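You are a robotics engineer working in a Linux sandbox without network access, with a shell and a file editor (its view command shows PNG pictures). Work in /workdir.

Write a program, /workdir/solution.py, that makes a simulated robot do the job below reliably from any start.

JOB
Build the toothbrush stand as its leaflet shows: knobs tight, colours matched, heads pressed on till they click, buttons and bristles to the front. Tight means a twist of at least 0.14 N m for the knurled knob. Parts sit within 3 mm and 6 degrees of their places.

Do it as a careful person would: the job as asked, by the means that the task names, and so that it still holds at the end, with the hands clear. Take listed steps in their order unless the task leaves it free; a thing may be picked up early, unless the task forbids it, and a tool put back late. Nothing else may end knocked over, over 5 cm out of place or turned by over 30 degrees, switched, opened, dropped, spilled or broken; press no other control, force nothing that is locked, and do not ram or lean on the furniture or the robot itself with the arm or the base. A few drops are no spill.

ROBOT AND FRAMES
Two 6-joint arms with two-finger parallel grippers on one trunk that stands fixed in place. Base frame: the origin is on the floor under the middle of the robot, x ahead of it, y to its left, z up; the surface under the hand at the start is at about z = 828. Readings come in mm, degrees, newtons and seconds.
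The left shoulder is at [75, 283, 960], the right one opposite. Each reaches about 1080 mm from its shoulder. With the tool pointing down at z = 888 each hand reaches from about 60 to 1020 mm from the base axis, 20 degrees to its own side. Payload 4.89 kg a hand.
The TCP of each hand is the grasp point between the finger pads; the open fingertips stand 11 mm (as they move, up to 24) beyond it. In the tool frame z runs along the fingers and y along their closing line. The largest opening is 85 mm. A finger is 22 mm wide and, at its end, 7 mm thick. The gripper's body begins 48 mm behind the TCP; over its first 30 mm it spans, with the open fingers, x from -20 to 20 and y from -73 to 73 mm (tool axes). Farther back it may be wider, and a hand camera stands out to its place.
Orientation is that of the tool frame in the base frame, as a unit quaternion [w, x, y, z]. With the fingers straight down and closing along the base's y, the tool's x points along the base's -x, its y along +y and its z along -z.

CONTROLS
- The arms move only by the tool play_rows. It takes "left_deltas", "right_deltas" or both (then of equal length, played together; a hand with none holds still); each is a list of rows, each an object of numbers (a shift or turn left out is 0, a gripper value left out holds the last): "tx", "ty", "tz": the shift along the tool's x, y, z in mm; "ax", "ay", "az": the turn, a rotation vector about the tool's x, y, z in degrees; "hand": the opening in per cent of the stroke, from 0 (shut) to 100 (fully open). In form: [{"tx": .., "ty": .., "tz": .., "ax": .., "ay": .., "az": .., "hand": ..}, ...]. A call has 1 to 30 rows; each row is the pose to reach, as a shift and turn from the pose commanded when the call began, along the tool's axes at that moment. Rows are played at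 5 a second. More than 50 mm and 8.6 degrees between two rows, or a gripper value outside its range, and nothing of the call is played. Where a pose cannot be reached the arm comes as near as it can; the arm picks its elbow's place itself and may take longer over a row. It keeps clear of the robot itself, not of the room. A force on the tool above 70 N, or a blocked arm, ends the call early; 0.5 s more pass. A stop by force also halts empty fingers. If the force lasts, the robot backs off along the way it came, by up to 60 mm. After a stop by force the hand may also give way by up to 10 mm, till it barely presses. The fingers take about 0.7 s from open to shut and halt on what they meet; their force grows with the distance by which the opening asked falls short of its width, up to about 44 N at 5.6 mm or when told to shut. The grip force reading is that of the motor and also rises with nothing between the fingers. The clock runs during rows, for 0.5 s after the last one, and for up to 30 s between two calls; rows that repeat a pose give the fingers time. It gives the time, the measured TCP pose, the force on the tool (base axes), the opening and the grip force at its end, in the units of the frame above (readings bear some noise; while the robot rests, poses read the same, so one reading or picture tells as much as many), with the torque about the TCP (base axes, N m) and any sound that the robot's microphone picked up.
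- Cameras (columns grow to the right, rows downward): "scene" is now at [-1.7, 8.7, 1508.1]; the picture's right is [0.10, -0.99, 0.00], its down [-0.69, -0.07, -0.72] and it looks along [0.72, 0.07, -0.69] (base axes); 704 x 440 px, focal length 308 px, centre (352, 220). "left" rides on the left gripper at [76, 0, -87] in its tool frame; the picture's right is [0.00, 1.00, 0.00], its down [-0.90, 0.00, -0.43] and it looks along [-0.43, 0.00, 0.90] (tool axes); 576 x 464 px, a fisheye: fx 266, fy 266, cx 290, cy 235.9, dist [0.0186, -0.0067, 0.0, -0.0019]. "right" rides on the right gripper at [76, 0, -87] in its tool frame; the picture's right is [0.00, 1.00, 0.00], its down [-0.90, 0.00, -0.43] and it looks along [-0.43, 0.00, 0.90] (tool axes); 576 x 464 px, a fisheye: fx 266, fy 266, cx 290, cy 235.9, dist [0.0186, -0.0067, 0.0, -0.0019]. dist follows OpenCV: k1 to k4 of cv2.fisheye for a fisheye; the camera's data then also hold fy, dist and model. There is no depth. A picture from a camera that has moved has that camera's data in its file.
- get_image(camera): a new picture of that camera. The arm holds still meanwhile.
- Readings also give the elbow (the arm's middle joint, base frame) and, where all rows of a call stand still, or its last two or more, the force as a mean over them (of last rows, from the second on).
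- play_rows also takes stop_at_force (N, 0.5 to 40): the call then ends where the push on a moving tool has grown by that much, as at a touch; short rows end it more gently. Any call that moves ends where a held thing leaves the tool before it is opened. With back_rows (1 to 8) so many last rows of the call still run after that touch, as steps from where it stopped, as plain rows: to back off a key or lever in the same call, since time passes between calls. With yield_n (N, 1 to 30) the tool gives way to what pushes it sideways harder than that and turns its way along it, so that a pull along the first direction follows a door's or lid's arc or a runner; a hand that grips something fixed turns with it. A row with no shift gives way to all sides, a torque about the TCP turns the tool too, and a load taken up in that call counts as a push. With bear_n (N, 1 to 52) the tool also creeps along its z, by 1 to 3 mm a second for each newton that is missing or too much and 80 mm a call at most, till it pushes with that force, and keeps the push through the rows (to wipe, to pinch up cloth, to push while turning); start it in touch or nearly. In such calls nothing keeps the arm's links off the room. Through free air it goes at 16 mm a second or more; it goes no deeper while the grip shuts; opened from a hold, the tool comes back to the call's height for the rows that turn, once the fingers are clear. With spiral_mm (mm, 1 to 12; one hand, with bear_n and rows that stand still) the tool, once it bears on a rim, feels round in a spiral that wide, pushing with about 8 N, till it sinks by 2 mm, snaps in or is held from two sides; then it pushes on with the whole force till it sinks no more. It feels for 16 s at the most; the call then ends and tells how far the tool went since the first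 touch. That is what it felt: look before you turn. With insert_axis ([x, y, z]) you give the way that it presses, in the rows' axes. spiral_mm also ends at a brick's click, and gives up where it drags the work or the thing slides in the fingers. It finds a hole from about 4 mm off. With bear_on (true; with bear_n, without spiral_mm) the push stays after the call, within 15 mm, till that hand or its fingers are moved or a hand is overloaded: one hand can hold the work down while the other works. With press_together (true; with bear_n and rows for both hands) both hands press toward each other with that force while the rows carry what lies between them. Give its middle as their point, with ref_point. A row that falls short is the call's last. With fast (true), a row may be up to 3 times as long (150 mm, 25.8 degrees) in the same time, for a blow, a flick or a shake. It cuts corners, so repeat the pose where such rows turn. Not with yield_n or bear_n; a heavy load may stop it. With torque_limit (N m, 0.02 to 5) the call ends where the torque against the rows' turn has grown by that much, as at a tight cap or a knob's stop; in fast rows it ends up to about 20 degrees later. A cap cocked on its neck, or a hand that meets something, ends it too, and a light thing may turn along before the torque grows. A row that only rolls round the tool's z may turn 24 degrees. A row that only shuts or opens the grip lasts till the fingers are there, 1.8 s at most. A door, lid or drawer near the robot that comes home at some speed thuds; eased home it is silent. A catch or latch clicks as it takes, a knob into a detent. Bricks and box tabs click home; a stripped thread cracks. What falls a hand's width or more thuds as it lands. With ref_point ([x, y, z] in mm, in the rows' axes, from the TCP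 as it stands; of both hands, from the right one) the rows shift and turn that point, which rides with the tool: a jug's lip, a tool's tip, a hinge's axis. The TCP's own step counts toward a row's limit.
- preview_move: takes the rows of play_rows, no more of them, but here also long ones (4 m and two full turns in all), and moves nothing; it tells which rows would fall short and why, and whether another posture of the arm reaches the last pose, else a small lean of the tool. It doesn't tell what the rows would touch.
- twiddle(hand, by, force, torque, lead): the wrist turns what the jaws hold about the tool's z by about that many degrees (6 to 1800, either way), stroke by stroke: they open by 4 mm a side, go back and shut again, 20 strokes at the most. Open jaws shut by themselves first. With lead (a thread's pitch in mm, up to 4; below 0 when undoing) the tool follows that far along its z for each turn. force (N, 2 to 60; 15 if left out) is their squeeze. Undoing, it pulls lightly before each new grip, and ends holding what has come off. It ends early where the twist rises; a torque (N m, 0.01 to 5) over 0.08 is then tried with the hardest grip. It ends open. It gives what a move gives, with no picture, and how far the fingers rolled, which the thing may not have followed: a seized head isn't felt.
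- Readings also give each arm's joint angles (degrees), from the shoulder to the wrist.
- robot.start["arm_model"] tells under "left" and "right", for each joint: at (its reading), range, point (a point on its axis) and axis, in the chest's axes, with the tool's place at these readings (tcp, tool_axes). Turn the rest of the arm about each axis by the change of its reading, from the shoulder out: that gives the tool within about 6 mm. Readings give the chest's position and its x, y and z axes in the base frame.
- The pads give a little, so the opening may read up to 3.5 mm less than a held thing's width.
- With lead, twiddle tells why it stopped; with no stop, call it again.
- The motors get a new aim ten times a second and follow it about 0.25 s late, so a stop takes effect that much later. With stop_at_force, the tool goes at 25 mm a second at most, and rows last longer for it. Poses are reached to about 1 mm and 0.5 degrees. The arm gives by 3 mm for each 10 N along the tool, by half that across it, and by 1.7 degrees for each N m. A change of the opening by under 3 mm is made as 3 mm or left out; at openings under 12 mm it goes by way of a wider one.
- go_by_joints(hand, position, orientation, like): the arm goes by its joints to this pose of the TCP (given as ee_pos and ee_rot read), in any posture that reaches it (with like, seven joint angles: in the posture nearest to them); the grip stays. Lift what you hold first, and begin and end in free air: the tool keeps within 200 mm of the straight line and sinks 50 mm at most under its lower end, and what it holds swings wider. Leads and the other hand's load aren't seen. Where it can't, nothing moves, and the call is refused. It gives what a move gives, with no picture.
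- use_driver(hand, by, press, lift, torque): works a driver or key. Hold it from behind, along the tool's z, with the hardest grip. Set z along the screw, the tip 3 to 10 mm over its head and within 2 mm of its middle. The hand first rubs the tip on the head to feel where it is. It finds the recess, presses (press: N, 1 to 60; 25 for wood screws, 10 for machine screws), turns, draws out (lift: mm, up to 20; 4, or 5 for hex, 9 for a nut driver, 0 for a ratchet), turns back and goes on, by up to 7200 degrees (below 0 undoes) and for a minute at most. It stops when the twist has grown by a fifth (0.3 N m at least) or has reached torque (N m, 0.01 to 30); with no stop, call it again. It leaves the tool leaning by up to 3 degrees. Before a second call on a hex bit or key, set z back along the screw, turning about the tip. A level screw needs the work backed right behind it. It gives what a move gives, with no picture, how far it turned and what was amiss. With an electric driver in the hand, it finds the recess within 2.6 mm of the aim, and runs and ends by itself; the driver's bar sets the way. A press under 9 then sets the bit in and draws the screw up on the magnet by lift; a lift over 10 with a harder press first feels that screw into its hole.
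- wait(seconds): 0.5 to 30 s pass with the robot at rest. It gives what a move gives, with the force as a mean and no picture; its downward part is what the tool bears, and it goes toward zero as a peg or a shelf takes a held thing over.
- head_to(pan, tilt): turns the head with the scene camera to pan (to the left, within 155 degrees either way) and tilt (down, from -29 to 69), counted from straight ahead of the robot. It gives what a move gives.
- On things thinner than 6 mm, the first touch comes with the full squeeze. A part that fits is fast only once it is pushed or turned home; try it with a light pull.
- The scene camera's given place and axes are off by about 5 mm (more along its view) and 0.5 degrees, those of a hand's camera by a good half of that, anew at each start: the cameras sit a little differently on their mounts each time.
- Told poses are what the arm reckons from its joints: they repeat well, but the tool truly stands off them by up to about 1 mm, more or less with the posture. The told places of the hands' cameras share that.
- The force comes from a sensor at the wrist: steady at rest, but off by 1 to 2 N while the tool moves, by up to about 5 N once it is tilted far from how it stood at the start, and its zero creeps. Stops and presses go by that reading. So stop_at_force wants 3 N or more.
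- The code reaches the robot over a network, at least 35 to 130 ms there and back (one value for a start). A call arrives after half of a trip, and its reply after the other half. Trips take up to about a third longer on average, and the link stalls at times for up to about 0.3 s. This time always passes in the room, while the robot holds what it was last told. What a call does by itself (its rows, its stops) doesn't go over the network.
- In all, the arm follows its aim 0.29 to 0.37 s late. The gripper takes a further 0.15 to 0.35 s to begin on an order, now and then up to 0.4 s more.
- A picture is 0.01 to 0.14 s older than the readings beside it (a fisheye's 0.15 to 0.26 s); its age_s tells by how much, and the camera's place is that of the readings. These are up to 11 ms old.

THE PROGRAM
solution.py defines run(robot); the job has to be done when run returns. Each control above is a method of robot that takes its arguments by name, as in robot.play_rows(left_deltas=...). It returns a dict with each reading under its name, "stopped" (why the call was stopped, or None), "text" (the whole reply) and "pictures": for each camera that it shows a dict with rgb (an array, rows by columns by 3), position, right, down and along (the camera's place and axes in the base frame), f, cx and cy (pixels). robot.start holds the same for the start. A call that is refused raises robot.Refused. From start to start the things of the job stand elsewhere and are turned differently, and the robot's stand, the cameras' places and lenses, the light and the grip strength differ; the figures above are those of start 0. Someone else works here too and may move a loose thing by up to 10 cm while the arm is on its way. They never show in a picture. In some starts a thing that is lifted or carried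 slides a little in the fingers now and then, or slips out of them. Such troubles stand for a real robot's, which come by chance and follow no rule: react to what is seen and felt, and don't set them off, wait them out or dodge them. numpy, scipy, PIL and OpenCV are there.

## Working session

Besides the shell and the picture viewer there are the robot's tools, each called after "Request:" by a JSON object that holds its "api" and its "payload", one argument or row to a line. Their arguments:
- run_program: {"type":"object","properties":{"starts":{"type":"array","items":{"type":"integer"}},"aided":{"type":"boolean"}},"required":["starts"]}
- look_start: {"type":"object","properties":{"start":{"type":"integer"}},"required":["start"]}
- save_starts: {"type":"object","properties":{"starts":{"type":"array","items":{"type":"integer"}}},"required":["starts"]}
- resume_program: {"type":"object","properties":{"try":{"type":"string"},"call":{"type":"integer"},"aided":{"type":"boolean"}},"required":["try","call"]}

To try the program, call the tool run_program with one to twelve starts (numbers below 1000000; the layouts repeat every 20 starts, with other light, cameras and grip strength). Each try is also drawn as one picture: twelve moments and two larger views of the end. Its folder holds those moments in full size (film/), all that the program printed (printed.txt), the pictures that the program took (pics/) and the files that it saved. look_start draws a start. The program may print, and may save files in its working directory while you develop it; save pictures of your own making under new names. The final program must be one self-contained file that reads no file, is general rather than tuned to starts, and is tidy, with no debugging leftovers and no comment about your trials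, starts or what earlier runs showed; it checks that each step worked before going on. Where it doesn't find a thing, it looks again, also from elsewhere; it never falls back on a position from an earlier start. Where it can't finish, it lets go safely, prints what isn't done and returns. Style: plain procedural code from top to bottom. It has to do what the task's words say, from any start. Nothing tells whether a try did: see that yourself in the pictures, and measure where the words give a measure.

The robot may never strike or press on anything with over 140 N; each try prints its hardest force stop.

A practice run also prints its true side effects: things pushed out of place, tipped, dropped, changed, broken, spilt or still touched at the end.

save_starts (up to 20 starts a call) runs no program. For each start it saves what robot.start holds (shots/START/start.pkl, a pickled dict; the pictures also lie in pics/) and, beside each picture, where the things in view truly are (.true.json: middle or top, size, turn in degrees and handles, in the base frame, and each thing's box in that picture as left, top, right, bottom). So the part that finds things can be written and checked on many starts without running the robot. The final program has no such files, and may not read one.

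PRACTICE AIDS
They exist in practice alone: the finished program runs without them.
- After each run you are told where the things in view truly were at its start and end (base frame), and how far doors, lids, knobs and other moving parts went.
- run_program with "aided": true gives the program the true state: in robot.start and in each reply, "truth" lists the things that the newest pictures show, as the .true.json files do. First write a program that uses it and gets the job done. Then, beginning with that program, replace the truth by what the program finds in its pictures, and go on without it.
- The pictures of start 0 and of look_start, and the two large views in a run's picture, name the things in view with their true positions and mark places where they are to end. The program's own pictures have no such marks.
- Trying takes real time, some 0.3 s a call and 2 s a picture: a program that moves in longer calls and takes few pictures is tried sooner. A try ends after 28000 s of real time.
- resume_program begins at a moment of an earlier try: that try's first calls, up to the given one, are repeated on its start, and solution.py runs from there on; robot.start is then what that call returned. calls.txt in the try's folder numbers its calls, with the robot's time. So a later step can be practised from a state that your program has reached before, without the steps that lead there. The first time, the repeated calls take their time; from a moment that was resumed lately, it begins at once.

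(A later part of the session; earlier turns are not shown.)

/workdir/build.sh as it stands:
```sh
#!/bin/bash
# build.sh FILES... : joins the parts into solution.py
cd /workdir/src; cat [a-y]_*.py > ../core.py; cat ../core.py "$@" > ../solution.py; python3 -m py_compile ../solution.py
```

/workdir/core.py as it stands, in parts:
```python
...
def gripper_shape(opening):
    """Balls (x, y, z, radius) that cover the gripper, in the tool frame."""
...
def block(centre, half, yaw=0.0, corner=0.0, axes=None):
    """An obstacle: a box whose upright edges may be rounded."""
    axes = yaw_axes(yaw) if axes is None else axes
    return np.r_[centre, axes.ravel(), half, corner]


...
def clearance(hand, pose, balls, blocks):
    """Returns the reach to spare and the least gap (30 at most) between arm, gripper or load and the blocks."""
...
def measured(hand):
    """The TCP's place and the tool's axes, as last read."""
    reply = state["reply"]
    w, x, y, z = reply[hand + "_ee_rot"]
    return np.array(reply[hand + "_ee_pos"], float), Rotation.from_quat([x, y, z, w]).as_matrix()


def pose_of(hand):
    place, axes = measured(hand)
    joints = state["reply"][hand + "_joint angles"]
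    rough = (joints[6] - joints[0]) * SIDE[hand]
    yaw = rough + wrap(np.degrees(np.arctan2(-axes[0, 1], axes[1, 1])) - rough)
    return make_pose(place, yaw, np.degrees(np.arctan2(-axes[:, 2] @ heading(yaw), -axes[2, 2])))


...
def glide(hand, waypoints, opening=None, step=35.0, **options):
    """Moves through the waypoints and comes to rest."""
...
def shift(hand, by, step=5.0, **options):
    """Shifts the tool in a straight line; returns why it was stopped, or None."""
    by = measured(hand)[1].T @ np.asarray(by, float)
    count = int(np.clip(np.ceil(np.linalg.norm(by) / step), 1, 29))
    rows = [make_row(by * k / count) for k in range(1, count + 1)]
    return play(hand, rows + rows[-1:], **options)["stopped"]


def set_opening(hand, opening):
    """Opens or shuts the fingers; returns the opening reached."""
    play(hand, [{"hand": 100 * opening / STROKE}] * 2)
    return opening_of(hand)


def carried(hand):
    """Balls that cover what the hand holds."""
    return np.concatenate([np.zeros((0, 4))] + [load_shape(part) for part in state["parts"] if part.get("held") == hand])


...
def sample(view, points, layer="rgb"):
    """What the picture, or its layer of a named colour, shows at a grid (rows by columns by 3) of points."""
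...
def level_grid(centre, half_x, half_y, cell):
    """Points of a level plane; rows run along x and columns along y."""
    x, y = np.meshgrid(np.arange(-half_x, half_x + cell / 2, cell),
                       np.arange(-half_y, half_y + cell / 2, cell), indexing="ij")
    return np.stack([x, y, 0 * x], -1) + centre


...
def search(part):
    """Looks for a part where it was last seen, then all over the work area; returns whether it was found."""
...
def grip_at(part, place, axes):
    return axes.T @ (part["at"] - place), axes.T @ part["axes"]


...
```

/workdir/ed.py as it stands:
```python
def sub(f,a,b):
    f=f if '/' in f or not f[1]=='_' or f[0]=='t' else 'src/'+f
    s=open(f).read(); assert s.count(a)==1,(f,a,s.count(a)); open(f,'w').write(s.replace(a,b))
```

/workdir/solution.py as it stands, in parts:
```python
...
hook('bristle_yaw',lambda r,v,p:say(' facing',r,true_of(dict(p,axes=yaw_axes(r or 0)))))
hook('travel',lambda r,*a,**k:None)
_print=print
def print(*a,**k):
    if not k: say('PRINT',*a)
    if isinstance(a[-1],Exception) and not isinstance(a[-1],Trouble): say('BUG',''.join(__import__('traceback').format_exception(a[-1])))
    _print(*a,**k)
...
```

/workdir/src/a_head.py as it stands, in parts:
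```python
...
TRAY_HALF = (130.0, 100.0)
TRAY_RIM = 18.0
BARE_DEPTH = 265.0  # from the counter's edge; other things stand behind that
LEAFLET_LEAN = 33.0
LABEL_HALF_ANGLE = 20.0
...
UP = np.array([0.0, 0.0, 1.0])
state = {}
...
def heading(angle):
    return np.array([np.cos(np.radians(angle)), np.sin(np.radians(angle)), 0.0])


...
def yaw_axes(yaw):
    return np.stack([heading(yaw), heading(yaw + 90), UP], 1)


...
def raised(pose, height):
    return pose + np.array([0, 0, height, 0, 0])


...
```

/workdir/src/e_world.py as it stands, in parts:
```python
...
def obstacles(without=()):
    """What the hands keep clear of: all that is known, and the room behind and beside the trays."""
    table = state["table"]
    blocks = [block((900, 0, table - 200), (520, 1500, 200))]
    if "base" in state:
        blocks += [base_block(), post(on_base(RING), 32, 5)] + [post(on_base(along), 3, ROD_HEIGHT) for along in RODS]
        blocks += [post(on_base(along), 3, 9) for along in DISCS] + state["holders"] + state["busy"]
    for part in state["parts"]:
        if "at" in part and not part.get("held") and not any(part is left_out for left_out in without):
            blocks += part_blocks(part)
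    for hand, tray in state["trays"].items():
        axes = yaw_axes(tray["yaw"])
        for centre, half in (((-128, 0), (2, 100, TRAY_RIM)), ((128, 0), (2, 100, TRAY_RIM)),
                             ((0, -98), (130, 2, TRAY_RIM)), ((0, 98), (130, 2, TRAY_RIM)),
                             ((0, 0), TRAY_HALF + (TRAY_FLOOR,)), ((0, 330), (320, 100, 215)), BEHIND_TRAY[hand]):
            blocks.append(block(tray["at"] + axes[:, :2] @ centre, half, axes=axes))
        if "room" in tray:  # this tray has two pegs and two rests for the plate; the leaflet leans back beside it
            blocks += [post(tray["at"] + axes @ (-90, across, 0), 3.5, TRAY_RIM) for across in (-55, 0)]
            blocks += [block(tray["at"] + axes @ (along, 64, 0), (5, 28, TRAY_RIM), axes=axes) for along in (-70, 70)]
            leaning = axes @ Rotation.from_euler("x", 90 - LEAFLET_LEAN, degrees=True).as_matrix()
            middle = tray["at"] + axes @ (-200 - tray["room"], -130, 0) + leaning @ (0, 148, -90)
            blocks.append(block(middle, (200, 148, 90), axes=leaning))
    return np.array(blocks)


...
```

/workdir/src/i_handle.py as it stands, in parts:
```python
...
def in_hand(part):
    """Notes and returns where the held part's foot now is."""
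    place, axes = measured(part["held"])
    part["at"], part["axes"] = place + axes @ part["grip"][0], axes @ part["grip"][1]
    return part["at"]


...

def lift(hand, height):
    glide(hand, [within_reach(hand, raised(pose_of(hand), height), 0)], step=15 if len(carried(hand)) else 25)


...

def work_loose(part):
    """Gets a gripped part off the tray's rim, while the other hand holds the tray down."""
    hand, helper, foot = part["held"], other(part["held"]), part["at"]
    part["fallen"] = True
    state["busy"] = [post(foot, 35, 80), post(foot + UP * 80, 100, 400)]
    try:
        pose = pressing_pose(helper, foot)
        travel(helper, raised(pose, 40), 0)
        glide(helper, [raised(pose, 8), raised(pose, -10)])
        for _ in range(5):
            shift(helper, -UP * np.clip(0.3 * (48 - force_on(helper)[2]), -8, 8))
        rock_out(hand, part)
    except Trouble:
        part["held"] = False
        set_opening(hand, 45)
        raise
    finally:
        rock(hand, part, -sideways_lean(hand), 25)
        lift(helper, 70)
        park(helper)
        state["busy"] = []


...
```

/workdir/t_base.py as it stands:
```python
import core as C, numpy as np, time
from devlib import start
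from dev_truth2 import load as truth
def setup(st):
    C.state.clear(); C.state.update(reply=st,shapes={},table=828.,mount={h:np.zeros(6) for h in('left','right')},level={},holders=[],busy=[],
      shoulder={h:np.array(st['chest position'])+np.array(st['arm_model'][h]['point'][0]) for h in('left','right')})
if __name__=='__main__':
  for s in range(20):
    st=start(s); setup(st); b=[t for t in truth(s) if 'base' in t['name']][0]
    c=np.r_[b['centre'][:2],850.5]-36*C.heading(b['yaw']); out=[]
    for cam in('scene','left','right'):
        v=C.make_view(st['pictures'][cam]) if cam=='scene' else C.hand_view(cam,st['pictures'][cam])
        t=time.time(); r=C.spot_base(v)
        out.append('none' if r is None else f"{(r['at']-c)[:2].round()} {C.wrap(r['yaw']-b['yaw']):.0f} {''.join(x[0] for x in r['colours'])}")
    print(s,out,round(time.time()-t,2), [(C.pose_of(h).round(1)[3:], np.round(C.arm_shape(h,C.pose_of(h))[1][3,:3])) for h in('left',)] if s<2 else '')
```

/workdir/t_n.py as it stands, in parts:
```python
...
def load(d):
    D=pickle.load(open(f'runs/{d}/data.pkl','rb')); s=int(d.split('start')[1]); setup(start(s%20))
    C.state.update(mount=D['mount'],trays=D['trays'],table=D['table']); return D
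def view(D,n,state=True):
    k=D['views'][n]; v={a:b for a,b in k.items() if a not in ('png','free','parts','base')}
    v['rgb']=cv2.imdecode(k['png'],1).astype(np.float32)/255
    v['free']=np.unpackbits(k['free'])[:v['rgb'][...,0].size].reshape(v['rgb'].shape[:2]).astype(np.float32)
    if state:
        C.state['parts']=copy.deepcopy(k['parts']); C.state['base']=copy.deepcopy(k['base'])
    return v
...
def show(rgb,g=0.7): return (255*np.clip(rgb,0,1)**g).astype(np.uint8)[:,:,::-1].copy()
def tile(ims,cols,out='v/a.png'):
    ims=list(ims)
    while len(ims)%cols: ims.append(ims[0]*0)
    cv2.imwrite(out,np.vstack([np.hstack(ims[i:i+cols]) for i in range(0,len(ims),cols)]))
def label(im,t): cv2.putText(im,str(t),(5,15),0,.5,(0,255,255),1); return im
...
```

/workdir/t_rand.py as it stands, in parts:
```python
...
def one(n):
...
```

```bash
cd /workdir && cat > t_z3.py <<'EOF'
import re,glob,numpy as np
NOM=dict(spacer=47,plate=22.5,knob=27,handle=108,head=56,beaker=73); G={}
for f in sorted(glob.glob('runs/0*/out.txt')):
    kind=None; T=open(f).read()
    for l in T.split('\n'):
        w=l.split()
        if len(w)<3: continue
        if w[1]=='INSTALL': kind=w[3] if w[3] in('head','handle') else w[2]; first=True; clean=True
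        if 'RECOVER' in l or 'DROP' in l: clean=False
        m=re.search(r' grip (\[.*?\]) (.*)',l)
        if m and kind in NOM and first and clean:
            g=np.array(eval(m.group(1))); first=False; d=np.linalg.norm(g)-NOM[kind]; G.setdefault(kind,[]).append(d)
            if abs(d)>2.6 or abs(g[1])>2: print(f.split('/')[1],kind,round(d,1),g,m.group(2)[:70])
for k,v in G.items(): print(k,len(v),np.percentile(v,[0,5,50,95,100]).round(1))
EOF
python3 t_z3.py
```

```text
013_start18 beaker 2.7 [-4.4 -0.3 75.6] err [1.7, -3.9, -2.0] yaw -39.7 lean 0.8/0 0.28(17) v68
013_start5 handle 0.3 [ 19.4   2.4 106.5] err [-0.4, 1.1, -0.5] yaw 0.5 lean 0.7/1 0.69(57) v45
022_start81 beaker 3.0 [-1.3  0.4 76. ] err [-0.7, 0.5, 1.0] yaw -145.9 lean 1.1/0 0.97(37) v63
023_start95 handle 2.6 [ -0.9  -0.  110.6] err [-0.1, -0.4, -0.3] yaw 2.8 lean 0.2/0 0.71(60) 0.70(61) 0.69(60) 0
023_start96 handle 3.3 [ -0.4   0.7 111.3] err [1.1, 0.9, 0.1] yaw 3.0 lean 0.3/0 0.60(52) 0.58(50) 0.59(51) 0.12
023_start99 plate 28.9 [-46.1  -0.   22.8] err [-0.6, -0.6, -0.4] yaw -0.4 lean 0.9/1 0.56(69) v31
023_start99 handle -3.1 [ -1.8   1.  104.9] err [0.5, -0.1, 2.0] yaw 170.0 lean 0.2/0 0.55(45) 0.49(40) 0.24(21) 0
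024_start100 knob -3.9 [ 0.1  0.2 23.1] err [0.9, 0.3, 0.2] yaw 1.5 lean 0.1/0 1.00(19) v35
024_start105 handle -1.3 [ 18.2  -2.2 105.1] err [0.6, 0.8, 0.3] yaw -0.2 lean 0.6/1 0.55(46) 0.31(26) 0.31(26) 0.1
024_start106 handle -5.0 [  3.3   0.4 102.9] err [-1.3, -3.7, 5.3] yaw 0.4 lean 2.3/1 0.49(42) 0.51(43) 0.54(46) 0.
025_start104 handle -7.3 [35.3 -0.3 94.3] err [-6.9, -6.8, 6.8] yaw 0.7 lean 5.8/0 0.45(37) 0.46(39) 0.22(19) 0.
025_start117 head 0.4 [ 0.2  2.1 56.4] err [-3.3, -1.0, -0.1] yaw -0.1 lean 0.8/1 0.88(43) v52
028_start122 plate 3.3 [ 0.7 -0.  25.8] err [0.3, -0.4, 0.9] yaw -0.3 lean 0.4/1 0.53(86) v39
029_start127 beaker 3.4 [-0.2  0.5 76.4] err [-0.3, 0.7, 1.2] yaw -119.2 lean 1.4/1 0.77(30) 0.77(30) 0.72(28) 
029_start138 head 3.2 [ 1.7  0.3 59.2] err [-3.0, -0.7, -3.4] yaw -0.4 lean 0.3/0 0.81(46) v64
spacer 88 [-1.7 -1.6 -0.8  0.3  1.8]
plate 33 [-0.6 -0.4  0.3  2.  28.9]
knob 57 [-3.9 -1.4 -0.4  0.9  1.7]
handle 121 [-7.3 -1.9  0.1  1.7  3.3]
head 119 [-1.8 -1.5  0.1  1.2  3.2]
beaker 30 [-1.7 -1.   0.1  2.9  3.4]
```

```bash
cd /workdir && python3 - <<'EOF'
from ed import sub
sub('i_handle.py','''def lift(hand, height):''','''def grip_deeper(plate):
    """On its rests, the plate is too near the tray's rim for more than the fingertips: draws it off and grips anew."""
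    hand, tray = plate["held"], state["trays"]["left"]
    back = heading(tray["yaw"] + 90)
    drawn = pose_of(hand) - np.r_[15 * back, 0, 0]
    on_rests = abs((plate["at"] - tray["at"]) @ back - PLATE_REST) < 6 and not plate.get("fallen")
    if on_rests and clearance(hand, raised(drawn, -9), gripper_shape(56), obstacles())[1] > 1:
        glide(hand, [raised((pose_of(hand) + drawn) / 2, 3), drawn], step=6)
        in_hand(plate)
        set_opening(hand, 56)
        shift(hand, -9 * UP, stop_at_force=6)
        set_opening(hand, 0)
        plate["grip"] = grip_at(plate, *measured(hand))


def lift(hand, height):''')
sub('i_handle.py','''            work_loose(part)
''','''            work_loose(part)
        if kind == "plate":
            grip_deeper(part)
''')
sub('a_head.py','''TRAY_RIM = 18.0
''','''TRAY_RIM = 18.0
PLATE_REST = 64.0  # how far behind the middle of its tray the plate lies
''')
sub('e_world.py','''            blocks += [block(tray["at"] + axes @ (along, 64, 0), (5, 28, TRAY_RIM), axes=axes) for along in (-70, 70)]''',
'''            blocks += [block(tray["at"] + axes @ (along, PLATE_REST, 0), (5, 28, TRAY_RIM), axes=axes) for along in (-70, 70)]''')
EOF
sed -i "s/^hook('travel'/hook('grip_deeper',lambda r,p:say(' deeper',r1(p['grip'][0]),status(p['held'])))\nhook('travel'/" src/dev.txt
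./build.sh z_none.py; python3 lint.py | grep -v "unused local\|shadows"; cat > t_z3.py <<'EOF'
import t_rand as T, core as C, numpy as np, sys
g=C.grip_deeper
class Done(BaseException): pass
def gd(p):
    tray=C.state['trays']['left']; back=C.heading(tray['yaw']+90); h=p['held']; drawn=C.pose_of(h)-np.r_[15*back,0,0]
    print(n,h,C.pose_of(h).round(),((p['at']-tray['at'])@C.yaw_axes(tray['yaw'])).round(1),round(C.clearance(h,C.raised(drawn,-9),C.gripper_shape(56),C.obstacles())[1],1),p['grip'][0].round(1),end=' '); g(p); print(p['grip'][0].round(1)); raise Done
C.grip_deeper=gd
for n in range(20):
    try: T.one(n)
    except Done: pass
EOF
python3 t_z3.py
```

```text
unused globals set()
long lines [833]
0 left [743. 390. 868.  86.   0.] [ 0.5 65.4 17.8] 4.9 [-0.   0.  22.5] [ 0.   0.  13.5]
1 left [789. 356. 868.  93.   0.] [ 0.3 65.  17.6] 5.3 [ 0.   0.  22.5] [ 0.  -0.  13.5]
2 left [835. 358. 869. -88.   0.] [ 0.2 65.1 18.1] 5.3 [-0.  -0.  22.5] [ 0.  -0.  13.5]
3 left [682. 411. 868.  94.  -0.] [-0.3 64.8 17.6] 5.5 [ 0.   0.  22.5] [-0.   0.  13.5]
4 left [875. 299. 869.  88.  10.] [ 0.2 65.4 18.4] 4.9 [42.6 -0.  30.2] [44.1 -0.  21.3]
5 left [813. 408. 869.  93.  -0.] [ 0.1 65.  18.3] 5.4 [ 0.   0.  22.5] [-0.  -0.  13.5]
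6 left [779. 350. 868.  90.   0.] [ 0.1 65.  17.8] 5.3 [-0.  -0.  22.5] [ 0.  -0.  13.5]
7 left [728. 347. 868.  87.  -0.] [ 0.1 65.  17.8] 5.3 [ 0.   0.  22.5] [-0.   0.  13.5]
8 left [730. 320. 869. -85.  -0.] [ 0.3 65.  18.6] 5.5 [ 0.  -0.  22.5] [-0.   0.  13.5]
9 left [779. 350. 869.  90.  -0.] [-0.3 65.  18.3] 5.5 [ 0.  -0.  22.5] [-0.  -0.  13.5]
10 left [775. 403. 868.  90.  -0.] [-0.5 64.6 17.7] 5.7 [ 0.  -0.  22.5] [-0.   0.  13.5]
11 left [826. 289. 869.  86.   0.] [ 0.  65.1 18.1] 5.3 [-0.  -0.  22.5] [ 0.  -0.  13.5]
12 left [685. 343. 868. -94.   0.] [-0.3 65.2 17.3] 5.0 [-0.  -0.  22.5] [ 0.  -0.  13.5]
13 left [795. 460. 868. -90.   0.] [-0.  65.  17.8] 5.4 [-0.   0.  22.5] [ 0.   0.  13.5]
14 left [743. 356. 868.  88.   0.] [ 0.1 64.6 17.8] 5.7 [-0.  -0.  22.5] [ 0.  -0.  13.5]
15 left [717. 344. 868.  86.   0.] [ 0.3 65.3 17.5] 5.0 [ 0.  -0.  22.5] [ 0.  -0.  13.5]
16 left [743. 353. 868. -92.   0.] [-0.6 64.3 17.6] 5.9 [-0.   0.  22.5] [ 0.  -0.  13.5]
17 left [731. 346. 869. -99.  -0.] [ 0.2 64.7 18.1] 5.7 [ 0.   0.  22.5] [-0.   0.  13.5]
18 left [730. 296. 868. -95.   0.] [-0.4 64.7 18. ] 5.6 [-0.   0.  22.5] [ 0.   0.  13.5]
19 left [781. 460. 869.  94.  -0.] [ 0.2 64.8 18.5] 0.9 [45.  -0.  22.5] [45.  -0.  22.5]
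```

```bash
cd /workdir && cat > t_z4.py <<'EOF'
from t_n import *
D=load('029_start127'); ns=[n for n,k in enumerate(D['views']) if k['part']==2]; print(ns)
n2=[n for n,k in enumerate(D['views']) if k['part'] in(3,4)][:1]
ims=[]
for n in ns[:1]+n2+[21,22]:
    v=view(D,n); t=C.state['trays']['left']; A=C.yaw_axes(t['yaw'])
    g=C.level_grid(np.zeros(3),70,150,0.4)[::-1,::-1]; P=t['at']+np.stack([-g[...,1],g[...,0]+45,g[...,2]+18],-1)@A.T
    im=show(C.sample(v,P))
    for ac in (36,64,92,96,100): cv2.line(im,(0,int((115-ac)/.4)),(30,int((115-ac)/.4)),(0,255,255),1)
    ims.append(label(im,n))
tile(ims,2)
EOF
python3 t_z4.py
```

```text
[30, 31, 32, 33]
```

View /workdir/v/a.png

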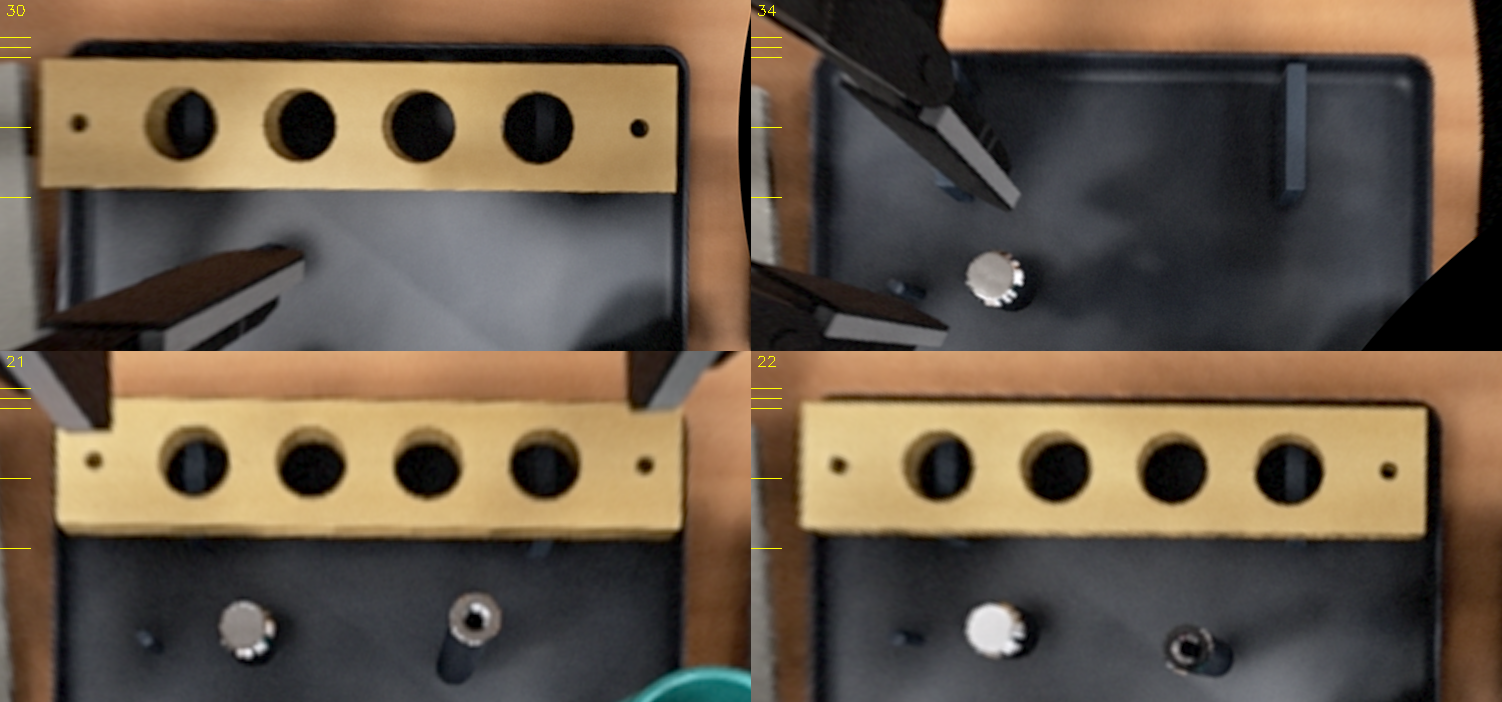

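```bash
cd /workdir && python3 - <<'EOF'
from ed import sub
sub('a_head.py','PLATE_REST = 64.0','PLATE_REST = 65.0')
sub('e_world.py','''            blocks += [block(tray["at"] + axes @ (along, PLATE_REST, 0), (5, 28, TRAY_RIM), axes=axes) for along in (-70, 70)]''',
'''            blocks += [block(tray["at"] + axes @ (along, PLATE_REST, 0), (5, 28, TRAY_RIM), axes=axes)
                       for along in (-70, 70)]''')
sub('i_handle.py','''    if on_rests and clearance(hand, raised(drawn, -9), gripper_shape(56), obstacles())[1] > 1:
''','''    room = min(clearance(hand, raised(drawn, height), balls, obstacles())[1]
               for height, balls in ((-9, gripper_shape(56)), (5, carried(hand))))
    if on_rests and room > 1:
''')
EOF
./build.sh z_none.py; python3 lint.py | grep -v "unused local\|shadows"; python3 t_z3.py | awk '{print $1,$(NF)}' | tr '\n' ' '; ./build.sh dev.txt
```

```text
unused globals set()
long lines []
0 13.5] 1 13.5] 2 13.5] 3 13.5] 4 21.3] 5 13.5] 6 13.5] 7 13.5] 8 13.5] 9 13.5] 10 13.5] 11 13.5] 12 13.5] 13 13.5] 14 13.5] 15 22.5] 16 13.5] 17 13.5] 18 13.5] 19 22.5] 
```

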